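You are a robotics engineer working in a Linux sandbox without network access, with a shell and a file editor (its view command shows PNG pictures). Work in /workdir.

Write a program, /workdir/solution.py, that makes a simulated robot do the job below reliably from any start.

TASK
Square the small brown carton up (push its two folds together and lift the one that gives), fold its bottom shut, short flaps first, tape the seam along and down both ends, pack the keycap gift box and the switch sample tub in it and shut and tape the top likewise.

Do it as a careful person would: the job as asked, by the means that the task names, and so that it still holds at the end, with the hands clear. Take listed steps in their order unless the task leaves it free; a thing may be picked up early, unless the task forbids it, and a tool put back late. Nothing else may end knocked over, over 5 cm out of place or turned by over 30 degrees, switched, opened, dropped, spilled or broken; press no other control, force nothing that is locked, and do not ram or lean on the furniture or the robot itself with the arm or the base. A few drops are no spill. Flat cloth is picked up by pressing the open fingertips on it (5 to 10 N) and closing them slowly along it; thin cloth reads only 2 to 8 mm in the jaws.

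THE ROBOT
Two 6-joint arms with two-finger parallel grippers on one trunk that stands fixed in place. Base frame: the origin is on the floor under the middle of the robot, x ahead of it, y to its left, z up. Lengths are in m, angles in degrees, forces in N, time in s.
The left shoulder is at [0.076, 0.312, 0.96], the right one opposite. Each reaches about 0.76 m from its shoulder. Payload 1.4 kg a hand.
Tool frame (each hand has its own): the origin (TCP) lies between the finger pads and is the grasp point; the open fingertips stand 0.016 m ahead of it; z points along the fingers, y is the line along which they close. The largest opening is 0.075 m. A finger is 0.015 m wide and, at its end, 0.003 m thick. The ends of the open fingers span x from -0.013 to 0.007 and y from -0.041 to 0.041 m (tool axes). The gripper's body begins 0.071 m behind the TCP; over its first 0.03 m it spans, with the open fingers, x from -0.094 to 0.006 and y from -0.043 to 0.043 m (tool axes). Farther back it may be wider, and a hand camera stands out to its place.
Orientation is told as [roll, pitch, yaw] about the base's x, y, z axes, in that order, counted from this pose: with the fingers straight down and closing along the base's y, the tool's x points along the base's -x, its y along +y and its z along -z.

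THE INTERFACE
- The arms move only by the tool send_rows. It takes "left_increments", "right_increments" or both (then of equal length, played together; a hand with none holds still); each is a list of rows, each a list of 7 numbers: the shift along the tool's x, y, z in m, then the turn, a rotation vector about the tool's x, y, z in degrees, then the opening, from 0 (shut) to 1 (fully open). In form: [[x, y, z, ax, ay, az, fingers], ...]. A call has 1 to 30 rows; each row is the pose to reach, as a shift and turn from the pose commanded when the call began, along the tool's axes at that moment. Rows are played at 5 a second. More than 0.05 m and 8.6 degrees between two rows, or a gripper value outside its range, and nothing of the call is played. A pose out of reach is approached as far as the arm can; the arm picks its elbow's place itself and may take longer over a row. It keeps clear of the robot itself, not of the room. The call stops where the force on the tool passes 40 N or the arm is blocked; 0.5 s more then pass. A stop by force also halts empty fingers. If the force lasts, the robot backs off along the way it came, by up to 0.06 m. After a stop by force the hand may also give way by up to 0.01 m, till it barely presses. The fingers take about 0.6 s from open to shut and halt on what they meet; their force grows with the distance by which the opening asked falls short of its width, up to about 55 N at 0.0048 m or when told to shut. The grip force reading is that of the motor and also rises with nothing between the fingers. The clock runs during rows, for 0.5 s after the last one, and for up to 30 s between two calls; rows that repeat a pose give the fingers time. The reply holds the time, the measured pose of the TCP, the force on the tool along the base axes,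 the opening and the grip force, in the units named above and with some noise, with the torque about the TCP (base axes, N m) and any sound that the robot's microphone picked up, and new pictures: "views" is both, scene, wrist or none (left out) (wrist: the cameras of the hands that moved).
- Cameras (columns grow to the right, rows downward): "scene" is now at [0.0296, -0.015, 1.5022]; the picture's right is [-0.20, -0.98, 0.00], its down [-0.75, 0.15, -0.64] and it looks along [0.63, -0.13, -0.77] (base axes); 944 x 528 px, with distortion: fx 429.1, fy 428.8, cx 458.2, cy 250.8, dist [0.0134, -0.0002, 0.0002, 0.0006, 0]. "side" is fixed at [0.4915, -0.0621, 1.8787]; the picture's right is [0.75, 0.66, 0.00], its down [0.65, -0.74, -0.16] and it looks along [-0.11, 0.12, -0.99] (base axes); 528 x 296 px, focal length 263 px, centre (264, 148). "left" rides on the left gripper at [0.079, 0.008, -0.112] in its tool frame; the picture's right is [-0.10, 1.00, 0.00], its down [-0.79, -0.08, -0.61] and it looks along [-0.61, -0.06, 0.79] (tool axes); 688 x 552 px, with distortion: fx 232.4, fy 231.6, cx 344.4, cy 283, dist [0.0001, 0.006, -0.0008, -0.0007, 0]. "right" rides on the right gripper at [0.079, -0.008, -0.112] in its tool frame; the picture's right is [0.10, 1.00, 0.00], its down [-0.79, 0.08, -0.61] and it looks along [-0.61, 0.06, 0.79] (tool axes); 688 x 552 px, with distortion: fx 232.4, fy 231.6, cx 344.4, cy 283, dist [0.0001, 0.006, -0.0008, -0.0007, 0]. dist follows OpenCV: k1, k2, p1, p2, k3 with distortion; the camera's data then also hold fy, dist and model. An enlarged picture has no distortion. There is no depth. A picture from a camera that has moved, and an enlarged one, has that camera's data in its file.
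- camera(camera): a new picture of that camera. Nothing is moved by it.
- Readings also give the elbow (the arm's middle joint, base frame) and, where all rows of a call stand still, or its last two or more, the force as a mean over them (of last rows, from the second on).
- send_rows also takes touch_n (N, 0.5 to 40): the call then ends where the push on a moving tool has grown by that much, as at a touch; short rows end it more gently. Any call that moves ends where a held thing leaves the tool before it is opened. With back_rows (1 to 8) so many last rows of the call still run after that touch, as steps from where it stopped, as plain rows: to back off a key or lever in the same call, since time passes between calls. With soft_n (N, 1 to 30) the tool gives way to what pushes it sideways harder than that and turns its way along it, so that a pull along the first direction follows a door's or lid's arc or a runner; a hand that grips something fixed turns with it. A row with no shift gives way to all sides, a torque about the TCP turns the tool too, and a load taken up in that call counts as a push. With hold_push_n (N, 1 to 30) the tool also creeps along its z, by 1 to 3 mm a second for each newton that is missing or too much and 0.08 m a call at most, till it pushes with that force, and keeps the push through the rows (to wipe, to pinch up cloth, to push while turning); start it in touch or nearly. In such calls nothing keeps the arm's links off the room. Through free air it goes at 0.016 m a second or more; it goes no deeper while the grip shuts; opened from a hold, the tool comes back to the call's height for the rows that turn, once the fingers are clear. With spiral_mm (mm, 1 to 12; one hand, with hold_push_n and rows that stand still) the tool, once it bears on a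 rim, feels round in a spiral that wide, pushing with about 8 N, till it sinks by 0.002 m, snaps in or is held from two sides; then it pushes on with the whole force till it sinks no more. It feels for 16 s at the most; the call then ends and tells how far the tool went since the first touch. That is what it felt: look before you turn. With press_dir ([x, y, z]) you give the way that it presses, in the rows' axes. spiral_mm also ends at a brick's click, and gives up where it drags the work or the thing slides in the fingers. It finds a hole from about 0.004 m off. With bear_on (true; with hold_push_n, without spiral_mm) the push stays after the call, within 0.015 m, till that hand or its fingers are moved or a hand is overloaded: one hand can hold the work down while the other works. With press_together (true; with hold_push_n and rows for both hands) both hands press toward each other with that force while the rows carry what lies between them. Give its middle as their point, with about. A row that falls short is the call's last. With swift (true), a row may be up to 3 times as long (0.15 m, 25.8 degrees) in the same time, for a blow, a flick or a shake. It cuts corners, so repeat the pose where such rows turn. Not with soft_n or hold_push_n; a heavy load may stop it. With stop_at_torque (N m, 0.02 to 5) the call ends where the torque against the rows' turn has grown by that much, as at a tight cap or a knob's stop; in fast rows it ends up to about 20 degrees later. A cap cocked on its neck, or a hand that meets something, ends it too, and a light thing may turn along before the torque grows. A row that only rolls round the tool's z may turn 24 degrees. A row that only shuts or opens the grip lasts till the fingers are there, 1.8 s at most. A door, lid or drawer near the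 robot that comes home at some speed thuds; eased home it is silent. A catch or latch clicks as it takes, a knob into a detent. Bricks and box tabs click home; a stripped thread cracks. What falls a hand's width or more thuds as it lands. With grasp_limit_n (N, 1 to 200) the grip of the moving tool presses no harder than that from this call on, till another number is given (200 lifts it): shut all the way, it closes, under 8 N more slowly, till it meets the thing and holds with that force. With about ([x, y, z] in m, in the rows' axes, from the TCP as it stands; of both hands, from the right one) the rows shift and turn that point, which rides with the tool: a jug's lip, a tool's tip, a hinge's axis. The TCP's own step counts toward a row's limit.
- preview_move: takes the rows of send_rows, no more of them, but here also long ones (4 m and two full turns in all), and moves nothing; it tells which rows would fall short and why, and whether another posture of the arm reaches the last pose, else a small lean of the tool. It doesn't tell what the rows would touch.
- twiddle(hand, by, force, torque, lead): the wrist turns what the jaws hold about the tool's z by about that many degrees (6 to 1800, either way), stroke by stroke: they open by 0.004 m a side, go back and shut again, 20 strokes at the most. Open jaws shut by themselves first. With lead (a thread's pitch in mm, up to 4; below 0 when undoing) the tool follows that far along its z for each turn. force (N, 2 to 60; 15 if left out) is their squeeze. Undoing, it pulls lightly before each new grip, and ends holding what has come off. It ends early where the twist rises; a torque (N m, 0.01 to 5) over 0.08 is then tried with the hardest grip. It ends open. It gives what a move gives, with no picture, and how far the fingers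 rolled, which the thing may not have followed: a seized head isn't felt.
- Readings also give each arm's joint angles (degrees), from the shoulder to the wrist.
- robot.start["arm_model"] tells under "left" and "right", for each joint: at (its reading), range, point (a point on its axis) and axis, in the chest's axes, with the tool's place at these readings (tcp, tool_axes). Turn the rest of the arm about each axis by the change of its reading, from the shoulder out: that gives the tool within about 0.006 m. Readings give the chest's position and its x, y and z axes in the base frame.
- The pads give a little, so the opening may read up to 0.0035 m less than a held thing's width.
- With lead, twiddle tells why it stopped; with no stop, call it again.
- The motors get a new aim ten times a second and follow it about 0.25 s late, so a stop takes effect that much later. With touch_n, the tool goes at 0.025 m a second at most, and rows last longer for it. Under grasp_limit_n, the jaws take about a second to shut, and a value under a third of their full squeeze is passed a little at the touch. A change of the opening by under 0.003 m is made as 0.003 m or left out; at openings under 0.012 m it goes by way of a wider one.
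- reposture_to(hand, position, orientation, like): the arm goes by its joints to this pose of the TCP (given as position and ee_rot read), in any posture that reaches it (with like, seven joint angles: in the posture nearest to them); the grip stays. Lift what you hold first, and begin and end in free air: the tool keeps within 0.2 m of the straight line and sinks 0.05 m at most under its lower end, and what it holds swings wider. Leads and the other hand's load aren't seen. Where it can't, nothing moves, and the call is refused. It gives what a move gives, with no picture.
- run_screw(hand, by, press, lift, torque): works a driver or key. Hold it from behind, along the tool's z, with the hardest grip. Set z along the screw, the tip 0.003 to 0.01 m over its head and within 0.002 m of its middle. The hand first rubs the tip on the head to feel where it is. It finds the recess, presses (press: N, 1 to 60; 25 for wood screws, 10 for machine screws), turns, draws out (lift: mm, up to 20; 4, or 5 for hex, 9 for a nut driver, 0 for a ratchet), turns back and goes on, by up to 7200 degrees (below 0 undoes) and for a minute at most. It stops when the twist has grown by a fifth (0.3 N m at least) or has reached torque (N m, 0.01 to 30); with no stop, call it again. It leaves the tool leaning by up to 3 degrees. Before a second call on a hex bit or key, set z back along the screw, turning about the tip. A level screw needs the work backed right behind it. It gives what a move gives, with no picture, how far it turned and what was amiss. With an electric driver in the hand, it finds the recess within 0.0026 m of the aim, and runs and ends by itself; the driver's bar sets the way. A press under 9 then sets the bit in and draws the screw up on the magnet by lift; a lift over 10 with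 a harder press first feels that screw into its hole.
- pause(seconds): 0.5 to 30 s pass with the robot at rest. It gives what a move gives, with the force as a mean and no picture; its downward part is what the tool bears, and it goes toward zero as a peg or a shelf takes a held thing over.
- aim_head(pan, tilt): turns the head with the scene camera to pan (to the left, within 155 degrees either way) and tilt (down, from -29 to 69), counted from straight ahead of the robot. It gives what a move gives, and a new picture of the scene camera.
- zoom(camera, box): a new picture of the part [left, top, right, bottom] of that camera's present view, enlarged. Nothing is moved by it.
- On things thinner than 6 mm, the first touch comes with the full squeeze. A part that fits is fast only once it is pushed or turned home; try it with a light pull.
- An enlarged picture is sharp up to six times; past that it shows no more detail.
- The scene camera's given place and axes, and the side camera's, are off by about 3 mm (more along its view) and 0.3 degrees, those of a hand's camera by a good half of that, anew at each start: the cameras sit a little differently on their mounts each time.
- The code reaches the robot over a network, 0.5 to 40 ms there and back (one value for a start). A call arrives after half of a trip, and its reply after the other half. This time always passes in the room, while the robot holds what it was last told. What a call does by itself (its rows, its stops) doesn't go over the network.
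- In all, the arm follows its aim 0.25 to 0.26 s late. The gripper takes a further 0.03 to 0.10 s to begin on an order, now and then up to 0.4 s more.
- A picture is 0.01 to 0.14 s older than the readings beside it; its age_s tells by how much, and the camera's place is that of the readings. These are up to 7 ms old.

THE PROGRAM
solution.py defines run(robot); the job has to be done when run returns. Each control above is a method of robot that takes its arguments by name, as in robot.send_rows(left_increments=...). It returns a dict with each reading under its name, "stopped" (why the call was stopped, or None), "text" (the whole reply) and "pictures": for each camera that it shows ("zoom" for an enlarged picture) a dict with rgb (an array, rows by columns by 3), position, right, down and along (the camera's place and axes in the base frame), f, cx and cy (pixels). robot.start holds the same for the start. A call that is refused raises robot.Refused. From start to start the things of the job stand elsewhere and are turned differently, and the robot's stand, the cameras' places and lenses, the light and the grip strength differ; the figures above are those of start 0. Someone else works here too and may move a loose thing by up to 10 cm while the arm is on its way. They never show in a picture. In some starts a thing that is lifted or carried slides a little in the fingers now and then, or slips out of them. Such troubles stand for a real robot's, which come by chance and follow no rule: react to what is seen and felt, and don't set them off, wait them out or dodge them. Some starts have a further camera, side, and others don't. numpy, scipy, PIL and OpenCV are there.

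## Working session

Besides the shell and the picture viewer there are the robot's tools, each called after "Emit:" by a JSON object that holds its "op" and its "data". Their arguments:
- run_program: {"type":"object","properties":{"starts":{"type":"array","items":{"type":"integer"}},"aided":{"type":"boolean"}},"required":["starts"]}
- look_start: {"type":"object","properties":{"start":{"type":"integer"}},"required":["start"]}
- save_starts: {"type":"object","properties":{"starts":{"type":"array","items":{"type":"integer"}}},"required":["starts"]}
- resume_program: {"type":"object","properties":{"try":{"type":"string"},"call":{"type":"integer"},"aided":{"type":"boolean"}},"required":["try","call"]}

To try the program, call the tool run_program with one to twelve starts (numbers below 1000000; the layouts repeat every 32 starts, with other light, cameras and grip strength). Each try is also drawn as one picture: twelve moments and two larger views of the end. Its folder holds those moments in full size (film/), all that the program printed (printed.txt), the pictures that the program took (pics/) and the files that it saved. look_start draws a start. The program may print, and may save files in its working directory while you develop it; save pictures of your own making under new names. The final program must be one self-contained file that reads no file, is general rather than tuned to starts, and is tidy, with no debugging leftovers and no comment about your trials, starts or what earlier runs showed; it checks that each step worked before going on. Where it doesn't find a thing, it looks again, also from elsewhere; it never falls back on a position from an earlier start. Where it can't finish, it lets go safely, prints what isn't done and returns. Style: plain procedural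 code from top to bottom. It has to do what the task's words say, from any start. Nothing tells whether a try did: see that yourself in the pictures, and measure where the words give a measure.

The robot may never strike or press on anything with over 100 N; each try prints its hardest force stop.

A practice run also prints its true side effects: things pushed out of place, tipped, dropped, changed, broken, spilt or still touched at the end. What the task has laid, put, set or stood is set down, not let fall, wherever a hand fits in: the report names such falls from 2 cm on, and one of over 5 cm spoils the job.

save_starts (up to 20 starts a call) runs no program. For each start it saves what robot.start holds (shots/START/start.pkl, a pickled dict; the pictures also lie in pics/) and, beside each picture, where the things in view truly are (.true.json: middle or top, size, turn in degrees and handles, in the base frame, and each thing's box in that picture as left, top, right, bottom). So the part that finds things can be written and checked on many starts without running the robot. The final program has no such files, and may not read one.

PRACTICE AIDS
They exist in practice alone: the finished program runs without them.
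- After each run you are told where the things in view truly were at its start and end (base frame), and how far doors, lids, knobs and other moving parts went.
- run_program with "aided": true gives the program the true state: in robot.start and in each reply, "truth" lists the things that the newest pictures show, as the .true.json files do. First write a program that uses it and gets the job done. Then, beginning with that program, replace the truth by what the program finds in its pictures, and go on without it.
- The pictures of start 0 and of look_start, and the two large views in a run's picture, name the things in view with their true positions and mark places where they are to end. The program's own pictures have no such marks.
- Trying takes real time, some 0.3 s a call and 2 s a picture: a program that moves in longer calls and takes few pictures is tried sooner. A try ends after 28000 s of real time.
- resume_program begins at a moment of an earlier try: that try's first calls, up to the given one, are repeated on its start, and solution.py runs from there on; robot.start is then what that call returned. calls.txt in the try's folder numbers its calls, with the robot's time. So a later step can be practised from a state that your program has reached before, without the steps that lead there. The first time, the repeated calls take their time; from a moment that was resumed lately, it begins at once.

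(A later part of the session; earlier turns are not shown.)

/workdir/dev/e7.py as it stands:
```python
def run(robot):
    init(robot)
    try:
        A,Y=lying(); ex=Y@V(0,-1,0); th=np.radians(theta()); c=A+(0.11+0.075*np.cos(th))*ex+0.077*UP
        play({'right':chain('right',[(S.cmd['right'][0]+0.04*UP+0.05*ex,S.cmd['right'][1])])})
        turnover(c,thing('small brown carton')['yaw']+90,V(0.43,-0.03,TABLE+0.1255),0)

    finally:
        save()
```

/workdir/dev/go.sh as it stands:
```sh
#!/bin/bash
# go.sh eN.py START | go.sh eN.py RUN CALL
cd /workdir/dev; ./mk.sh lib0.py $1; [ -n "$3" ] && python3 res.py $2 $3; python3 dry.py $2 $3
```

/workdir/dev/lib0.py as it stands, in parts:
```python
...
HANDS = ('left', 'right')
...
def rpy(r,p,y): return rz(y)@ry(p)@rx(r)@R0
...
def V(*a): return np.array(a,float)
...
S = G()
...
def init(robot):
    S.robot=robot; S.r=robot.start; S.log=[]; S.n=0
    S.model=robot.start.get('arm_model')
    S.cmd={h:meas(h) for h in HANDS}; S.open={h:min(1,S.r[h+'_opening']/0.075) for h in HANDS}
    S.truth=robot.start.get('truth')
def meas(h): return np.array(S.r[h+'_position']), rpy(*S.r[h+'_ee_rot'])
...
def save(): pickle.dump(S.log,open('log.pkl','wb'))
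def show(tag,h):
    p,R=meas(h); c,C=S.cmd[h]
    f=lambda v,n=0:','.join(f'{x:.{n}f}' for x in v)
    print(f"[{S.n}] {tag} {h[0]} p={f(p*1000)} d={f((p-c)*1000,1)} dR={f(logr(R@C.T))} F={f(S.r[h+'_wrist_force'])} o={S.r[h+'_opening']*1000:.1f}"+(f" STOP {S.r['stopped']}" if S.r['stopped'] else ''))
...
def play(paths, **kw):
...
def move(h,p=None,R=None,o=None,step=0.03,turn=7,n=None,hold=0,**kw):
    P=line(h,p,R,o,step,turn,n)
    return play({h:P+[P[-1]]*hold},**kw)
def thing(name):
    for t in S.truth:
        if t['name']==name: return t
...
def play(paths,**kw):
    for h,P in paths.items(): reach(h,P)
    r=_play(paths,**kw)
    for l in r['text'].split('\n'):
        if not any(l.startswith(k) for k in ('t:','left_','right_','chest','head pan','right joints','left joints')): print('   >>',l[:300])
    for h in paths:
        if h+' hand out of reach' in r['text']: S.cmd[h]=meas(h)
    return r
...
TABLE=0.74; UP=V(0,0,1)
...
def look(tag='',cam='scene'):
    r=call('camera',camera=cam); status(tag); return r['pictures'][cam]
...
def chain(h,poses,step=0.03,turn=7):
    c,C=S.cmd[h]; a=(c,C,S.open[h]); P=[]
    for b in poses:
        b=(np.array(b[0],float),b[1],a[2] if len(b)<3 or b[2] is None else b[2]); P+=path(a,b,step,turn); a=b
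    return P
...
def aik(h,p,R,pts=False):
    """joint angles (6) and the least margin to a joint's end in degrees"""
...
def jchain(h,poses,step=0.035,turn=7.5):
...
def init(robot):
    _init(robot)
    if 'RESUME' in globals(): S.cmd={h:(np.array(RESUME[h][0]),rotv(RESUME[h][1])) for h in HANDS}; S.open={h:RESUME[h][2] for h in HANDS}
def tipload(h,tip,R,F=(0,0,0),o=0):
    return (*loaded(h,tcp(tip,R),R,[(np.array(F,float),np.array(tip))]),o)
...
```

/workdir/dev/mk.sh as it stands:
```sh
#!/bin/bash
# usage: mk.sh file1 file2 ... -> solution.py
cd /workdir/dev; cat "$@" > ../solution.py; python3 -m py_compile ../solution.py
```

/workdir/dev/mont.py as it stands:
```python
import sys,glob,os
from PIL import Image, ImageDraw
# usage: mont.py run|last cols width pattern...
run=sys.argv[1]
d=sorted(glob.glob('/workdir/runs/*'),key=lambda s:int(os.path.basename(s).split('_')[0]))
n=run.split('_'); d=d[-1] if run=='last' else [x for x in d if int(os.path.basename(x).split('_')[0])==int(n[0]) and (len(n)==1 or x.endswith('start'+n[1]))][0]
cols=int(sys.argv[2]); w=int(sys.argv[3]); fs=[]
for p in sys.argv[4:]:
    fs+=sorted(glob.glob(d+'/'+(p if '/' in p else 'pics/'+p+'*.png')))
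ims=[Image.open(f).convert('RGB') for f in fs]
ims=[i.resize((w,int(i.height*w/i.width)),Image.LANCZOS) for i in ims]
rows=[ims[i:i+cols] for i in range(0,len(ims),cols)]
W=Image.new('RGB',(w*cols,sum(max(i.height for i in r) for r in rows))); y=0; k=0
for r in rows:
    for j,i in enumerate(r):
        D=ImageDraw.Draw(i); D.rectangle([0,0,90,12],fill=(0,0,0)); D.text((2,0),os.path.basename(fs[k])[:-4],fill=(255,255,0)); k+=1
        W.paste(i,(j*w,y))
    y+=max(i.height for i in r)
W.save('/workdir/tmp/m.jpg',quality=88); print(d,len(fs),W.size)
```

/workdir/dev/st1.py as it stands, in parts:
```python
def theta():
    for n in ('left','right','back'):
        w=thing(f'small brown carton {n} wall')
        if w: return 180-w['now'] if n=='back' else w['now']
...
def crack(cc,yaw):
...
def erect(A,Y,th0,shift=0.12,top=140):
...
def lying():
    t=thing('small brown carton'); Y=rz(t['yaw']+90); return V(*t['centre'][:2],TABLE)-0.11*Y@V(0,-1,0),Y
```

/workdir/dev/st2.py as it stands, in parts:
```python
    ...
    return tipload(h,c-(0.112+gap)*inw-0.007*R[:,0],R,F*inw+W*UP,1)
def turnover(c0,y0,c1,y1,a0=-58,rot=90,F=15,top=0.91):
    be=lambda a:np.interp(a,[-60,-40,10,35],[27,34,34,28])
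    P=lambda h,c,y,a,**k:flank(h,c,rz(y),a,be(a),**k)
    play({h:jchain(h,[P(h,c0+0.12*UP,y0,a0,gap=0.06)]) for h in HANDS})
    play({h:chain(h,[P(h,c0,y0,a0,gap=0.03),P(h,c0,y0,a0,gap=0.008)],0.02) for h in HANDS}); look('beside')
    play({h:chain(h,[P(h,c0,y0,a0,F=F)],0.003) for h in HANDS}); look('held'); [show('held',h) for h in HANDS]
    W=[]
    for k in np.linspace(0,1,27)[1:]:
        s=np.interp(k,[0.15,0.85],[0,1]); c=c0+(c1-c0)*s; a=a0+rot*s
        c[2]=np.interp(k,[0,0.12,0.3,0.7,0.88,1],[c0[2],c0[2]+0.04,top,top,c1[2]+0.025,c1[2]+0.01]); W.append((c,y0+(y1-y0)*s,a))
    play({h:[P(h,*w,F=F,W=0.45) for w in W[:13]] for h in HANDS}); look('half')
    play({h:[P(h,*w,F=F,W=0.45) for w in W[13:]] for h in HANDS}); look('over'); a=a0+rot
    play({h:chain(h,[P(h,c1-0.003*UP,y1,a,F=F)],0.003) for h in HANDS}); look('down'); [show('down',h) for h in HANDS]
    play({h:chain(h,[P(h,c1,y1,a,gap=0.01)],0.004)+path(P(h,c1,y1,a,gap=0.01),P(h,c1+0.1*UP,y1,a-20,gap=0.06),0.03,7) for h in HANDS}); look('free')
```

Emit:
{"op": "resume_program", "data": {"try": "030_start3", "call": 23, "aided": true}}

```text
start 3: the program ran to its end; ended at 64 s after 14 calls; force stops 0; side effects: none; picture: runs/032_start3/film.png
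truly, at the start (base frame, m): small brown carton middle [0.407, -0.033, 0.742], turned -95.0 degrees; keycap gift box middle [0.382, 0.204, 0.758], turned -169.0 degrees; small brown carton inside top [0.363, -0.029, 0.818], turned -95.0 degrees; switch sample tub middle [0.513, 0.301, 0.761], turned 41.0 degrees; folded green t-shirt middle [0.386, 0.564, 0.77], turned -89.0 degrees; folded green t-shirt middle [0.383, 0.555, 0.75], turned -91.0 degrees; teal tape gun middle [0.473, -0.458, 0.769], turned -2.0 degrees; small brown carton right bottom flap middle [0.306, -0.21, 0.744], turned to -0.0 degrees (shut 90.0, open 0.0); small brown carton right wall middle [0.391, -0.218, 0.744], turned to 2.0 degrees (shut 90.0, open 0.0); small brown carton back bottom flap middle [0.306, -0.175, 0.751], turned to 0.0 degrees (shut 90.0, open 0.0); small brown carton back wall middle [0.394, -0.183, 0.751], turned to 178.0 degrees (shut 90.0, open 0.0); small brown carton back top flap middle [0.483, -0.19, 0.751], turned to 0.0 degrees (shut 90.0, open 0.0)
truly, at the end (base frame, m): small brown carton middle [0.377, -0.055, 0.742], turned -95.0 degrees; keycap gift box middle [0.382, 0.204, 0.758], turned -169.0 degrees; small brown carton inside top [0.333, -0.051, 0.818], turned -95.0 degrees; switch sample tub middle [0.513, 0.301, 0.761], turned 41.0 degrees; small brown carton back top flap middle [0.462, -0.099, 0.89], turned to 1.4 degrees (shut 90.0, open 0.0); small brown carton right top flap middle [0.45, -0.192, 0.816], turned to -0.4 degrees (shut 90.0, open 0.0); small brown carton back wall middle [0.374, -0.091, 0.891], turned to 103.9 degrees (shut 90.0, open 0.0); small brown carton right wall middle [0.365, -0.184, 0.816], turned to 76.1 degrees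 (shut 90.0, open 0.0); small brown carton left wall middle [0.386, 0.038, 0.817], turned to 76.1 degrees (shut 90.0, open 0.0); small brown carton left top flap middle [0.471, 0.03, 0.817], turned to 0.1 degrees (shut 90.0, open 0.0); small brown carton back bottom flap middle [0.285, -0.083, 0.891], turned to 0.1 degrees (shut 90.0, open 0.0); small brown carton right bottom flap middle [0.281, -0.176, 0.816], turned to -0.0 degrees (shut 90.0, open 0.0); small brown carton left bottom flap middle [0.301, 0.046, 0.817], turned to -0.0 degrees (shut 90.0, open 0.0); small brown carton front top flap middle [0.466, -0.063, 0.743], turned to 1.1 degrees (shut 90.0, open 0.0); macro pad leaflet middle [0.671, -0.15, 0.873], turned 90.0 degrees; small brown carton front bottom flap middle [0.289, -0.047, 0.742], turned to 0.3 degrees (shut 90.0, open 0.0)
truly, parts that move: small brown carton right bottom flap turns from 90 (shut) to 0 (open) degrees: -0 at the start, -0 to -0 on the way, -0 at the end; small brown carton right wall turns from 90 (shut) to 0 (open) degrees: 2 at the start, 2 to 97.5 on the way, 76.1 at the end; small brown carton back bottom flap turns from 90 (shut) to 0 (open) degrees: 0 at the start, 0 to 0.1 on the way, 0.1 at the end; small brown carton back wall turns from 90 (shut) to 0 (open) degrees: 178 at the start, 82.5 to 178 on the way, 103.9 at the end; small brown carton back top flap turns from 90 (shut) to 0 (open) degrees: 0 at the start, 0 to 4.1 on the way, 1.4 at the end; small brown carton right top flap turns from 90 (shut) to 0 (open) degrees: -0 at the start, -0.4 to 0.9 on the way, -0.4 at the end; small brown carton left wall turns from 90 (shut) to 0 (open) degrees: 79.2 at the start, 74.9 to 97.5 on the way, 76.1 at the end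; small brown carton left bottom flap turns from 90 (shut) to 0 (open) degrees: 0 at the start, 0 to 0 on the way, -0 at the end
[4] beside C=399,-133,742 y-98 t0 Kw=100.9 Lw=79.1 Rw=79.1
[6] held C=393,-141,742 y-97 t0 Kw=91.8 Lw=88.2 Rw=88.2
[6] held l p=406,-22,825 d=7.0,6.4,-0.9 dR=1,-1,2 F=-1,18,5 o=74.8
[6] held r p=374,-270,822 d=4.1,-5.8,-1.7 dR=-2,-2,-1 F=-1,-11,2 o=74.8
[8] half C=382,-54,742 y-97 t0 Ftf=0.8 Kw=105.1 Lw=74.9 Rw=74.9
[10] over C=382,-53,746 y-97 t5 Ktf=4.1 Ftf=5.2 Rtf=0.9 Kw=84.3 Lw=95.7 Rw=95.7
[12] down C=382,-53,747 y-97 t5 Ktf=3.6 Ftf=5.2 Rtf=0.8 Kw=82.5 Lw=97.5 Rw=97.5
[12] down l p=433,90,877 d=0.5,0.8,2.6 dR=-1,0,0 F=2,3,1 o=75.1
[12] down r p=453,-145,920 d=19.0,3.9,46.9 dR=11,-5,-6 F=-4,2,28 o=73.7
[14] free C=377,-55,742 y-95 t0 Ktf=1.4 Ftf=1.1 Kw=103.9 Lw=76.1 Rw=76.1
```

```bash
cd /workdir/dev; python3 mont.py last 3 430 '039_scene' '04*scene'
```

```text
/workdir/runs/032_start3 5 (1290, 480)
```

View /workdir/tmp/m.jpg

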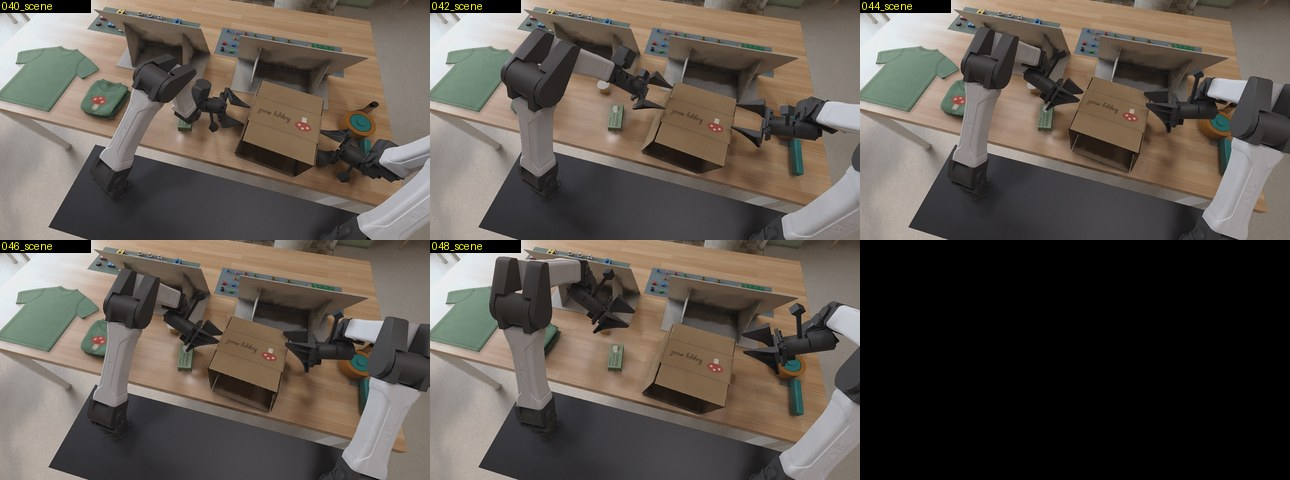

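```bash
cd /workdir/dev; python3 - <<'E'
s=open('st2.py').read()
s=s.replace("""    play({h:[P(h,*w,F=F,W=0.45) for w in W[:13]] for h in HANDS}); look('half')
""","""    for i in (0,2,4,6,8,10):
        play({h:[P(h,*w,F=F,W=0.45) for w in W[i:i+2]] for h in HANDS}); look(f'k{i} {W[i+1][0]}'); [show('',h) for h in HANDS]
    raise SystemExit
""")
open('st2x.py','w').write(s)
E
./go.sh "st1.py st2x.py e7.py" 30 23 | tail -5
```

```text
(no output)
```

Emit:
{"op": "resume_program", "data": {"try": "030_start3", "call": 23, "aided": true}}

```text
start 3: the program ran to its end; ended at 59 s after 18 calls; force stops 0; side effects: none; picture: runs/033_start3/film.png
truly, at the start (base frame, m): small brown carton middle [0.407, -0.033, 0.742], turned -95.0 degrees; keycap gift box middle [0.382, 0.204, 0.758], turned -169.0 degrees; small brown carton inside top [0.363, -0.029, 0.818], turned -95.0 degrees; switch sample tub middle [0.513, 0.301, 0.761], turned 41.0 degrees; folded green t-shirt middle [0.386, 0.564, 0.77], turned -89.0 degrees; folded green t-shirt middle [0.383, 0.555, 0.75], turned -91.0 degrees; teal tape gun middle [0.473, -0.458, 0.769], turned -2.0 degrees; small brown carton right bottom flap middle [0.306, -0.21, 0.744], turned to -0.0 degrees (shut 90.0, open 0.0); small brown carton right wall middle [0.391, -0.218, 0.744], turned to 2.0 degrees (shut 90.0, open 0.0); small brown carton back bottom flap middle [0.306, -0.175, 0.751], turned to 0.0 degrees (shut 90.0, open 0.0); small brown carton back wall middle [0.394, -0.183, 0.751], turned to 178.0 degrees (shut 90.0, open 0.0); small brown carton back top flap middle [0.483, -0.19, 0.751], turned to 0.0 degrees (shut 90.0, open 0.0)
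truly, at the end (base frame, m): small brown carton middle [0.383, -0.062, 0.742], turned -99.0 degrees; keycap gift box middle [0.382, 0.204, 0.758], turned -169.0 degrees; small brown carton inside top [0.339, -0.055, 0.818], turned -99.0 degrees; switch sample tub middle [0.513, 0.301, 0.761], turned 41.0 degrees; small brown carton left wall middle [0.399, 0.031, 0.817], turned to 76.3 degrees (shut 90.0, open 0.0); small brown carton right wall middle [0.363, -0.19, 0.816], turned to 76.3 degrees (shut 90.0, open 0.0); small brown carton back wall middle [0.378, -0.097, 0.891], turned to 103.7 degrees (shut 90.0, open 0.0); small brown carton right top flap middle [0.447, -0.204, 0.816], turned to -0.0 degrees (shut 90.0, open 0.0); small brown carton back top flap middle [0.466, -0.111, 0.891], turned to 0.1 degrees (shut 90.0, open 0.0); small brown carton left top flap middle [0.482, 0.017, 0.817], turned to 0.0 degrees (shut 90.0, open 0.0); small brown carton left bottom flap middle [0.315, 0.044, 0.817], turned to -0.0 degrees (shut 90.0, open 0.0); small brown carton back bottom flap middle [0.29, -0.083, 0.891], turned to 0.1 degrees (shut 90.0, open 0.0); small brown carton right bottom flap middle [0.279, -0.177, 0.816], turned to 0.0 degrees (shut 90.0, open 0.0); small brown carton front top flap middle [0.471, -0.076, 0.742], turned to 0.8 degrees (shut 90.0, open 0.0); small brown carton front bottom flap middle [0.296, -0.048, 0.742], turned to 0.2 degrees (shut 90.0, open 0.0); teal tape gun middle [0.473, -0.458, 0.769], turned -2.0 degrees
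truly, parts that move: small brown carton right bottom flap turns from 90 (shut) to 0 (open) degrees: -0 at the start, -0 to -0 on the way, 0 at the end; small brown carton right wall turns from 90 (shut) to 0 (open) degrees: 2 at the start, 2 to 88.6 on the way, 76.3 at the end; small brown carton back bottom flap turns from 90 (shut) to 0 (open) degrees: 0 at the start, 0 to 0.1 on the way, 0.1 at the end; small brown carton back wall turns from 90 (shut) to 0 (open) degrees: 178 at the start, 91.5 to 178 on the way, 103.7 at the end; small brown carton back top flap turns from 90 (shut) to 0 (open) degrees: 0 at the start, 0 to 0.1 on the way, 0.1 at the end; small brown carton right top flap turns from 90 (shut) to 0 (open) degrees: -0 at the start, -0 to -0 on the way, -0 at the end; small brown carton left wall turns from 90 (shut) to 0 (open) degrees: 79.2 at the start, 64.1 to 88.6 on the way, 76.3 at the end; small brown carton left bottom flap turns from 90 (shut) to 0 (open) degrees: 0 at the start, 0 to 0 on the way, -0 at the end
[4] beside C=399,-133,742 y-98 t0 Kw=100.9 Lw=79.1 Rw=79.1
[6] held C=393,-142,742 y-97 t0 Kw=91.5 Lw=88.6 Rw=88.6
[6] held l p=406,-22,825 d=7.4,6.4,-0.9 dR=0,-1,2 F=-1,19,6 o=74.8
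[6] held r p=373,-270,823 d=3.8,-5.5,-1.6 dR=-2,-2,-1 F=-1,-12,0 o=74.8
[8] k0 [ 0.397  -0.1469  0.8426] C=393,-141,763 y-97 t2 Kw=93.0 Lw=87.0 Rw=87.0
[8]  l p=407,-22,845 d=8.4,6.8,-7.9 dR=1,-0,3 F=4,12,-3 o=74.8
[8]  r p=374,-270,848 d=4.1,-5.7,-3.6 dR=-2,-2,-1 F=0,-10,-2 o=75.1
[10] k2 [ 0.3972 -0.1463  0.867 ] C=393,-141,787 y-97 t2 Kw=93.3 Lw=86.7 Rw=86.7
[10]  l p=409,-22,870 d=10.0,5.7,-7.9 dR=2,-0,3 F=4,14,-4 o=74.8
[10]  r p=375,-270,872 d=5.2,-5.9,-3.9 dR=-2,-1,-1 F=0,-13,-3 o=75.1
[12] k4 [ 0.4008 -0.1334  0.8896] C=384,-124,781 y-95 t21 Ftf=0.9 Kw=114.6 Lw=65.4 Rw=65.4
[12]  l p=402,-16,902 d=3.0,-0.2,-2.9 dR=1,-1,1 F=1,1,-2 o=74.8
[12]  r p=376,-251,900 d=1.6,-0.9,-1.8 dR=-1,-1,-0 F=1,-2,-2 o=75.1
[14] k6 [ 0.4045 -0.1206  0.91  ] C=391,-95,774 y-92 t17 Ftf=0.9 Kw=115.9 Lw=64.1 Rw=64.1
[14]  l p=401,-3,927 d=-0.6,1.2,-1.5 dR=0,0,-0 F=-1,1,-2 o=74.8
[14]  r p=380,-236,925 d=0.9,0.2,-1.0 dR=-0,-0,0 F=2,-3,-1 o=75.1
[16] k8 [ 0.4081 -0.1077  0.91  ] C=390,-82,771 y-93 t15 Ftf=0.9 Kw=113.1 Lw=66.9 Rw=66.9
[16]  l p=406,9,929 d=-0.0,0.6,-0.7 dR=0,-0,0 F=2,-1,-2 o=74.8
[16]  r p=387,-224,927 d=-0.2,0.1,0.3 dR=-0,-1,-0 F=1,-3,0 o=75.1
[18] k10 [ 0.4117 -0.0949  0.91  ] C=383,-62,742 y-99 t0 Ftf=0.8 Kw=103.7 Lw=76.3 Rw=76.3
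[18]  l p=409,20,931 d=-1.7,-0.6,0.1 dR=0,-0,0 F=-2,0,-0 o=74.8
[18]  r p=394,-212,930 d=-0.8,-0.0,1.9 dR=0,-0,0 F=-2,0,0 o=75.1
```

```bash
cd /workdir/dev; cat > e8.py <<'E'
def run(robot):
    init(robot)
    try:
        c=V(0.40,-0.17,TABLE+0.011)
        for name,R,o in (('open up',rpy(0,0,0),1),('open pitch',rpy(0,-30,0),1),('closed roll',rpy(30,0,0),0)):
            play({'right':jchain('right',[tipload('right',c+0.04*UP,R,o=o)])})
            for N,z in ((0,0.012),(22,0)):
                T=lambda dy:tipload('right',c+z*UP+V(0,dy,0),R,-N*UP,o)
                play({'right':chain('right',[T(0)],0.008)}); out=[]
                for dy in (0.02,0.035,0.0,-0.02,0):
                    P=chain('right',[T(dy)],0.005); play({'right':P+P[-1:]*3}); out.append((*np.round(S.r['right_wrist_force'][1:],1).tolist(),round(float(meas('right')[0][1]-S.cmd['right'][0][1])*1000,1)))
                    if N and dy==0.035: look()
                print(name,N,out)
            move('right',S.cmd['right'][0]+0.06*UP); look()
    finally:
        save()
E
./go.sh "e8.py" 3 | tail -5
```

```text
dry ok 48 calls 77 s; margins {'left': 99, 'right': 14}
```

Emit:
{"op": "run_program", "data": {"starts": [3], "aided": true}}

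```text
start 3: the program ran to its end; ended at 79 s after 48 calls; force stops 8, the hardest at 51 N; side effects: none; picture: runs/034_start3/film.png
truly, at the start (base frame, m): small brown carton middle [0.407, -0.033, 0.742], turned -95.0 degrees; keycap gift box middle [0.382, 0.204, 0.758], turned -169.0 degrees; small brown carton inside top [0.363, -0.029, 0.818], turned -95.0 degrees; switch sample tub middle [0.513, 0.301, 0.761], turned 41.0 degrees; folded green t-shirt middle [0.386, 0.564, 0.77], turned -89.0 degrees; folded green t-shirt middle [0.383, 0.555, 0.75], turned -91.0 degrees; teal tape gun middle [0.473, -0.458, 0.769], turned -2.0 degrees; small brown carton right bottom flap middle [0.306, -0.21, 0.744], turned to -0.0 degrees (shut 90.0, open 0.0); small brown carton right wall middle [0.391, -0.218, 0.744], turned to 2.0 degrees (shut 90.0, open 0.0); small brown carton back bottom flap middle [0.306, -0.175, 0.751], turned to 0.0 degrees (shut 90.0, open 0.0); small brown carton back wall middle [0.394, -0.183, 0.751], turned to 178.0 degrees (shut 90.0, open 0.0); small brown carton back top flap middle [0.483, -0.19, 0.751], turned to 0.0 degrees (shut 90.0, open 0.0)
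truly, at the end (base frame, m): small brown carton middle [0.414, -0.035, 0.742], turned -96.0 degrees; keycap gift box middle [0.382, 0.204, 0.758], turned -169.0 degrees; small brown carton inside top [0.37, -0.031, 0.819], turned -96.0 degrees; switch sample tub middle [0.513, 0.301, 0.761], turned 41.0 degrees; small brown carton back wall middle [0.399, -0.184, 0.751], turned to 178.0 degrees (shut 90.0, open 0.0); small brown carton back top flap middle [0.487, -0.193, 0.751], turned to 0.0 degrees (shut 90.0, open 0.0); small brown carton back bottom flap middle [0.31, -0.175, 0.751], turned to 0.0 degrees (shut 90.0, open 0.0); small brown carton front top flap middle [0.503, -0.044, 0.742], turned to -0.0 degrees (shut 90.0, open 0.0); small brown carton front bottom flap middle [0.326, -0.026, 0.742], turned to 0.0 degrees (shut 90.0, open 0.0); small brown carton left wall middle [0.418, 0.0, 0.748], turned to 2.0 degrees (shut 90.0, open 0.0); small brown carton left top flap middle [0.502, -0.009, 0.748], turned to 0.0 degrees (shut 90.0, open 0.0); small brown carton left bottom flap middle [0.333, 0.009, 0.748], turned to 0.0 degrees (shut 90.0, open 0.0); teal tape gun middle [0.473, -0.458, 0.769], turned -2.0 degrees; macro pad leaflet middle [0.671, -0.15, 0.873], turned 90.0 degrees; folded green t-shirt middle [0.386, 0.564, 0.77], turned -89.0 degrees; folded green t-shirt middle [0.383, 0.555, 0.75], turned -91.0 degrees
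truly, parts that move: small brown carton right bottom flap turns from 90 (shut) to 0 (open) degrees: -0 at the start, -0 to -0 on the way, 0 at the end; small brown carton right wall turns from 90 (shut) to 0 (open) degrees: 2 at the start, 2 to 2 on the way, 2 at the end; small brown carton back bottom flap turns from 90 (shut) to 0 (open) degrees: 0 at the start, 0 to 0 on the way, 0 at the end; small brown carton back wall turns from 90 (shut) to 0 (open) degrees: 178 at the start, 178 to 178 on the way, 178 at the end; small brown carton back top flap turns from 90 (shut) to 0 (open) degrees: 0 at the start, 0 to 0 on the way, 0 at the end; small brown carton front top flap turns from 90 (shut) to 0 (open) degrees: 0 at the start, 0 to 0 on the way, -0 at the end; small brown carton front bottom flap turns from 90 (shut) to 0 (open) degrees: 0 at the start, 0 to 0 on the way, 0 at the end; small brown carton left wall turns from 90 (shut) to 0 (open) degrees: 2 at the start, 2 to 2 on the way, 2 at the end
 (right hand): the force on the tool passed its limit at 46 N (the readings are from after the stop); the commanded pose is now the measured one
   >> stops so far: 3, the hardest at 47 N
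   >> stopped in row 6 (right hand): the force on the tool passed its limit at 46 N (the readings are from after the stop); the commanded pose is now the measured one
[27]  C=409,-31,742 y-95 t0 Kw=178.0 Lw=2.0 Rw=2.0
   >> stops so far: 4, the hardest at 47 N
   >> stopped in row 9 (right hand): the force on the tool passed its limit at 44 N (the readings are from after the stop); the commanded pose is now the measured one
   >> stops so far: 5, the hardest at 48 N
   >> stopped in row 12 (right hand): the force on the tool passed its limit at 48 N (the readings are from after the stop); the commanded pose is now the measured one
   >> stops so far: 6, the hardest at 48 N
   >> stopped in row 9 (right hand): the force on the tool passed its limit at 44 N (the readings are from after the stop); the commanded pose is now the measured one
open pitch 22 [(-2.9, 19.9, 0.0), (-2.6, 18.8, 0.0), (-4.5, 18.9, 0.0), (1.4, 19.9, 0.0), (-2.9, 17.1, 0.0)]
   >> stops so far: 6, the hardest at 48 N
[32]  C=412,-29,742 y-95 t0 Kw=178.0 Lw=2.0 Rw=2.0
   >> stops so far: 6, the hardest at 48 N
   >> stops so far: 6, the hardest at 48 N
   >> stops so far: 6, the hardest at 48 N
   >> stops so far: 6, the hardest at 48 N
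   >> stops so far: 6, the hardest at 48 N
   >> stops so far: 6, the hardest at 48 N
   >> stops so far: 6, the hardest at 48 N
closed roll 0 [(0.0, 0.6, -4.8), (-1.4, 1.0, -4.4), (-0.3, -0.4, -4.0), (0.1, 0.8, -3.9), (-0.8, -0.4, -5.0)]
   >> stops so far: 6, the hardest at 48 N
   >> stops so far: 7, the hardest at 51 N
   >> stopped in row 3 (right hand): the force on the tool passed its limit at 51 N (the readings are from after the stop); the commanded pose is now the measured one
   >> stops so far: 8, the hardest at 51 N
   >> stopped in row 7 (right hand): the force on the tool passed its limit at 46 N (the readings are from after the stop); the commanded pose is now the measured one
[43]  C=413,-27,746 y-98 t2 Kw=178.0 Lw=2.0 Rw=2.0
   >> stops so far: 8, the hardest at 51 N
   >> stops so far: 8, the hardest at 51 N
   >> stops so far: 8, the hardest at 51 N
closed roll 22 [(-0.6, 7.9, 0.0), (-2.8, 10.3, 0.0), (-0.8, 31.5, 27.7), (7.8, 20.1, 40.0), (-5.3, 33.0, 25.4)]
   >> stops so far: 8, the hardest at 51 N
[48]  C=414,-35,742 y-96 t0 Kw=178.0 Lw=2.0 Rw=2.0
```

```bash
cd /workdir; grep -v 'stops so far' runs/034_start3/printed.txt | cut -c1-170 | head -30; python3 - <<'E'
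import pickle,numpy as np
L=pickle.load(open('/workdir/runs/034_start3/log.pkl','rb'))
for n,name,kw,r,dt in L:
    if name=='send_rows': print(n,np.round(np.array(r['right_position'])*1000),r['right_ee_rot'],r['right_wrist_force'],bool(r['stopped']))
E
```

```text
open up 0 [(-1.4, 0.4, 0.7), (-1.0, 0.4, 1.6), (-0.5, -1.2, 0.4), (0.8, -0.7, -0.1), (-0.7, 0.0, 0.7)]
[11]  C=407,-33,742 y-95 t0 Kw=178.0 Lw=2.0 Rw=2.0
open up 22 [(-9.2, 29.8, -13.5), (-11.0, 32.4, -26.2), (-2.1, 27.4, 2.3), (7.6, 29.1, 16.3), (-4.6, 29.5, 2.6)]
[16]  C=407,-32,742 y-95 t0 Kw=178.0 Lw=2.0 Rw=2.0
open pitch 0 [(-1.3, -0.1, 0.9), (-1.9, 0.7, 0.8), (0.3, -0.1, -0.1), (-0.2, -0.4, 0.1), (-0.8, 1.2, 0.3)]
   >> stopped in row 9 (right hand): the force on the tool passed its limit at 47 N (the readings are from after the stop); the commanded pose is now the measured one
   >> stopped in row 7 (right hand): the force on the tool passed its limit at 46 N (the readings are from after the stop); the commanded pose is now the measured one
   >> stopped in row 6 (right hand): the force on the tool passed its limit at 46 N (the readings are from after the stop); the commanded pose is now the measured one
[27]  C=409,-31,742 y-95 t0 Kw=178.0 Lw=2.0 Rw=2.0
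   >> stopped in row 9 (right hand): the force on the tool passed its limit at 44 N (the readings are from after the stop); the commanded pose is now the measured one
   >> stopped in row 12 (right hand): the force on the tool passed its limit at 48 N (the readings are from after the stop); the commanded pose is now the measured one
   >> stopped in row 9 (right hand): the force on the tool passed its limit at 44 N (the readings are from after the stop); the commanded pose is now the measured one
open pitch 22 [(-2.9, 19.9, 0.0), (-2.6, 18.8, 0.0), (-4.5, 18.9, 0.0), (1.4, 19.9, 0.0), (-2.9, 17.1, 0.0)]
[32]  C=412,-29,742 y-95 t0 Kw=178.0 Lw=2.0 Rw=2.0
closed roll 0 [(0.0, 0.6, -4.8), (-1.4, 1.0, -4.4), (-0.3, -0.4, -4.0), (0.1, 0.8, -3.9), (-0.8, -0.4, -5.0)]
   >> stopped in row 3 (right hand): the force on the tool passed its limit at 51 N (the readings are from after the stop); the commanded pose is now the measured one
   >> stopped in row 7 (right hand): the force on the tool passed its limit at 46 N (the readings are from after the stop); the commanded pose is now the measured one
[43]  C=413,-27,746 y-98 t2 Kw=178.0 Lw=2.0 Rw=2.0
closed roll 22 [(-0.6, 7.9, 0.0), (-2.8, 10.3, 0.0), (-0.8, 31.5, 27.7), (7.8, 20.1, 40.0), (-5.3, 33.0, 25.4)]
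[48]  C=414,-35,742 y-96 t0 Kw=178.0 Lw=2.0 Rw=2.0
1 [ 398. -170.  808.] [0.1, -0.1, 0.1] [-2.4, -0.4, 1.5] False
2 [ 399. -169.  782.] [0.1, -0.1, 0.1] [-0.4, 0.2, 0.3] False
3 [ 400. -149.  779.] [0.1, -0.1, 0.1] [-1.3, -1.4, 0.4] False
4 [ 400. -133.  780.] [0.2, -0.2, 0.2] [-1.7, -1.0, 0.4] False
5 [ 399. -170.  780.] [0.0, 0.2, -0.1] [0.4, -0.5, -1.2] False
6 [ 399. -190.  780.] [0.0, 0.1, 0.0] [2.1, 0.8, -0.7] False
7 [ 401. -169.  780.] [0.1, -0.2, 0.2] [-1.6, -0.7, 0.0] False
8 [ 402. -170.  764.] [0.1, -0.5, 0.3] [-0.9, -3.0, 30.3] False
9 [ 400. -166.  765.] [-3.4, -0.3, 1.1] [1.2, -9.2, 29.8] False
10 [ 400. -164.  766.] [-6.9, -0.2, 2.1] [2.3, -11.0, 32.4] False
12 [ 402. -169.  764.] [0.3, -0.4, 1.3] [1.5, -2.1, 27.4] False
13 [ 403. -175.  764.] [3.4, -0.6, -0.7] [1.2, 7.6, 29.1] False
14 [ 403. -169.  764.] [1.1, -0.4, -0.3] [-0.1, -4.6, 29.5] False
15 [ 409. -171.  808.] [-0.2, -2.4, -0.1] [0.2, 0.9, -1.8] False
17 [ 391. -170.  805.] [0.1, -29.9, 0.0] [2.3, 0.9, -0.2] False
18 [ 391. -170.  778.] [0.1, -29.9, 0.0] [0.4, -0.8, 1.8] False
19 [ 392. -149.  778.] [0.2, -30.1, 0.0] [-1.2, -1.3, -0.1] False
20 [ 392. -134.  777.] [0.3, -30.1, -0.1] [-1.5, -1.9, 0.7] False
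21 [ 392. -170.  776.] [-0.1, -29.9, -0.2] [0.4, 0.3, -0.1] False
22 [ 392. -190.  777.] [-0.1, -29.9, -0.2] [0.5, -0.2, -0.4] False
23 [ 392. -170.  777.] [0.3, -30.1, -0.1] [-1.2, -0.8, 1.2] False
24 [ 377. -175.  766.] [-0.7, -26.3, 0.4] [-5.5, -3.6, 19.0] True
25 [ 377. -173.  767.] [-3.4, -26.8, 1.4] [-4.4, -2.9, 19.9] True
26 [ 378. -172.  769.] [-6.1, -26.8, 2.7] [-4.5, -2.6, 18.8] True
28 [ 378. -172.  766.] [-1.9, -26.8, 0.4] [-4.7, -4.5, 18.9] True
29 [ 380. -176.  765.] [2.4, -27.4, -1.1] [-6.1, 1.4, 19.9] True
30 [ 382. -172.  765.] [1.1, -27.7, -0.2] [-4.6, -2.9, 17.1] True
31 [ 374. -175.  818.] [-0.1, -25.4, 0.4] [0.1, -0.5, -1.6] False
33 [ 393. -182.  797.] [29.0, 2.3, -0.2] [-0.5, 0.2, 0.0] False
34 [ 391. -183.  770.] [29.0, 2.4, -0.2] [0.5, 0.4, 0.8] False
35 [ 391. -163.  769.] [29.1, 2.3, -0.1] [-1.0, 0.0, 0.6] False
36 [ 391. -147.  769.] [29.2, 2.4, -0.1] [-0.6, -1.4, 1.0] False
37 [ 390. -182.  768.] [29.0, 2.3, -0.2] [1.7, -0.3, -0.4] False
38 [ 391. -202.  769.] [28.9, 2.3, -0.3] [-0.4, 0.1, 0.8] False
39 [ 390. -183.  769.] [29.0, 2.5, -0.1] [1.1, -0.8, -0.4] False
40 [ 386. -188.  756.] [27.8, 3.5, 0.1] [-0.4, -4.3, 35.3] False
41 [ 384. -180.  764.] [30.4, 4.4, -0.2] [-1.1, -0.6, 7.9] True
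42 [ 377. -174.  766.] [25.3, 5.7, -0.5] [0.0, -2.8, 10.3] True
44 [ 378. -180.  761.] [28.9, 5.7, -0.1] [-2.7, -0.8, 31.5] False
45 [ 382. -188.  761.] [32.3, 4.8, 0.1] [-2.4, 7.8, 20.1] False
46 [ 379. -183.  760.] [28.9, 4.8, 0.5] [-4.0, -5.3, 33.0] False
47 [ 406. -208.  790.] [18.4, -3.9, 2.3] [3.0, 1.3, -1.5] False
```

```bash
cd /workdir/dev
python3 - <<'E'
import glob,json,numpy as np
for n in range(32):
    T={}
    for f in glob.glob(f'/workdir/shots/{n}/pics/*.true.json'):
        for t in json.load(open(f))['things']: T[t['name']]=t
    g=lambda k:(f"{T[k]['centre'][0]*1000:.0f},{T[k]['centre'][1]*1000:.0f},{T[k]['yaw']:.0f}" if k in T else '-')
    print(n,'C',g('small brown carton'),' box',g('keycap gift box'),' tub',g('switch sample tub'),' gun',g('teal tape gun'),' leaf',g('macro pad leaflet'))
E
```

```text
0 C 525,-57,-105  box 503,188,-30  tub 381,189,99  gun 527,-454,11  leaf -
1 C 412,-117,-70  box 540,85,14  tub 390,71,-151  gun -  leaf -
2 C 405,-25,-90  box 365,177,-178  tub 477,259,26  gun -  leaf 671,-150,90
3 C 407,-33,-95  box 382,204,-169  tub 513,301,41  gun 473,-458,-2  leaf -
4 C 505,-25,-90  box 535,191,-68  tub 437,147,-105  gun -  leaf -
5 C 459,-102,-75  box 511,98,-6  tub 359,152,39  gun -  leaf -
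6 C 492,-89,-73  box 525,163,-159  tub 670,19,27  gun -  leaf -
7 C 534,-90,-104  box 633,107,120  tub 523,134,-35  gun 649,-515,4  leaf -
8 C 505,-125,-90  box 595,153,46  tub 469,149,-117  gun 544,-541,10  leaf -
9 C -  box 455,164,-170  tub 575,36,82  gun -  leaf -
10 C 446,-5,-85  box 473,261,171  tub 609,171,23  gun -  leaf -
11 C -  box 583,149,-166  tub 447,144,-8  gun -  leaf -
12 C 474,-109,-98  box 605,106,85  tub 490,88,-166  gun -  leaf -
13 C 442,-211,-94  box 478,118,12  tub 404,19,-163  gun -  leaf -
14 C 405,-125,-90  box 445,97,-132  tub 281,104,153  gun 444,-541,10  leaf 671,-250,90
15 C 528,-202,-98  box 555,28,103  tub 497,143,-79  gun -  leaf -
16 C 381,-238,-84  box 400,-67,170  tub 543,-9,-24  gun 462,-605,-3  leaf -
17 C 455,-125,-90  box 540,149,-149  tub 587,27,156  gun 494,-541,10  leaf -
18 C 476,-118,-89  box 510,196,-162  tub 338,175,173  gun 554,-506,3  leaf 721,-200,90
19 C 435,-97,-88  box 432,155,126  tub 293,189,29  gun -  leaf 671,-200,90
20 C 505,-125,-90  box 416,146,9  tub 590,40,36  gun -  leaf -
21 C -  box 541,70,-154  tub 407,69,-164  gun -  leaf 771,-300,90
22 C 497,-70,-72  box 467,147,178  tub 680,23,140  gun -  leaf -
23 C 455,25,-90  box 380,306,168  tub 421,221,-16  gun 494,-391,10  leaf -
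24 C 495,-178,-72  box 602,100,96  tub 494,98,42  gun -  leaf -
25 C 406,-117,-84  box 427,109,-72  tub 334,75,-85  gun 457,-563,8  leaf 671,-250,90
26 C 483,-162,-85  box 346,38,-98  tub 455,142,70  gun -  leaf 721,-300,90
27 C 384,-23,-84  box 385,183,59  tub 547,151,-153  gun 492,-451,-2  leaf 721,-150,90
28 C 501,-103,-68  box 573,173,3  tub 502,91,15  gun 568,-491,10  leaf -
29 C 438,-132,-93  box 434,82,84  tub 636,43,-69  gun 472,-571,4  leaf 721,-250,90
30 C 353,-50,-72  box 328,211,102  tub 520,62,52  gun -  leaf 671,-150,90
31 C 486,-192,-90  box 556,95,47  tub 489,-21,127  gun -  leaf -
```

```bash
cd /workdir/dev; sed -i 's/F=15,top=0.91/F=10,top=0.91/' st2.py; sed -i "s/    for l in r\['text'\].split('\\\\n'):/    for l in [l for l in r['text'].split('\\\\n') if 'stops so far' not in l]:/" lib0.py; grep -n 'stops so far' lib0.py; cat > e7.py <<'E'
def run(robot):
    init(robot)
    try:
        t=thing('small brown carton'); A,Y=crack(t['centre'],t['yaw'])
        erect(*lying(),max(theta(),15),shift=0.05,top=137)
        A,Y=lying(); ex=Y@V(0,-1,0); th=np.radians(theta()); c=A+(0.11+0.075*np.cos(th))*ex+0.077*UP
        play({'right':chain('right',[(S.cmd['right'][0]+0.04*UP+0.05*ex,S.cmd['right'][1])])})
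        turnover(c,thing('small brown carton')['yaw']+90,V(0.45,-0.03,TABLE+0.1255),0)
    finally:
        save()
E
for s in 27 18 23; do ./go.sh "st1.py st2.py e7.py" $s | tail -4; done
```

```text
124:    for l in [l for l in r['text'].split('\n') if 'stops so far' not in l]:
  File "/workdir/solution.py", line 301, in turnover
  File "/workdir/solution.py", line 122, in play
  File "/workdir/solution.py", line 173, in reach
 RuntimeError('unreachable')
  File "/workdir/solution.py", line 300, in turnover
  File "/workdir/solution.py", line 122, in play
  File "/workdir/solution.py", line 173, in reach
 RuntimeError('unreachable')
  File "/workdir/solution.py", line 310, in turnover
  File "/workdir/solution.py", line 122, in play
  File "/workdir/solution.py", line 173, in reach
 RuntimeError('unreachable')
```

```bash
cd /workdir/dev; python3 - <<'E'
s=open('st2.py').read()
s=s.replace("""    play({h:jchain(h,[P(h,c0+0.12*UP""","""    a0=max((-62,-58,-54,-50,-46,-42,-38),key=lambda a:min(aik(h,*P(h,c,y,a+r,gap=g)[:2])[1] for h in HANDS for c,y,r,g in ((c0+0.12*UP,y0,0,0.06),(c0,y0,0,0.03),(c0,y0,0,-0.01),(c1,y1,rot,0.01)))); print('a0',a0)
    play({h:jchain(h,[P(h,c0+0.12*UP""")
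s=s.replace("""    play({h:[P(h,*w,F=F,W=0.45) for w in W[:13]] for h in HANDS}); look('half')
""","""    play({h:[P(h,*w,F=F,W=0.45) for w in W[:6]] for h in HANDS}); look('begun')
    play({h:[P(h,*w,F=F,W=0.45) for w in W[6:13]] for h in HANDS}); look('half')
    if thing('small brown carton')['tilt']<25 and 'Fake' not in str(type(S.robot)): raise RuntimeError('lost')
""")
open('st2.py','w').write(s)
E
for s in 27 18 23; do ./go.sh "st1.py st2.py e7.py" $s | tail -4; done
```

```text
  File "/workdir/solution.py", line 311, in turnover
  File "/workdir/solution.py", line 122, in play
  File "/workdir/solution.py", line 173, in reach
 RuntimeError('unreachable')
  File "/workdir/solution.py", line 309, in turnover
  File "/workdir/solution.py", line 122, in play
  File "/workdir/solution.py", line 173, in reach
 RuntimeError('unreachable')
dry ok 39 calls 62 s; margins {'left': 16, 'right': 3}
```

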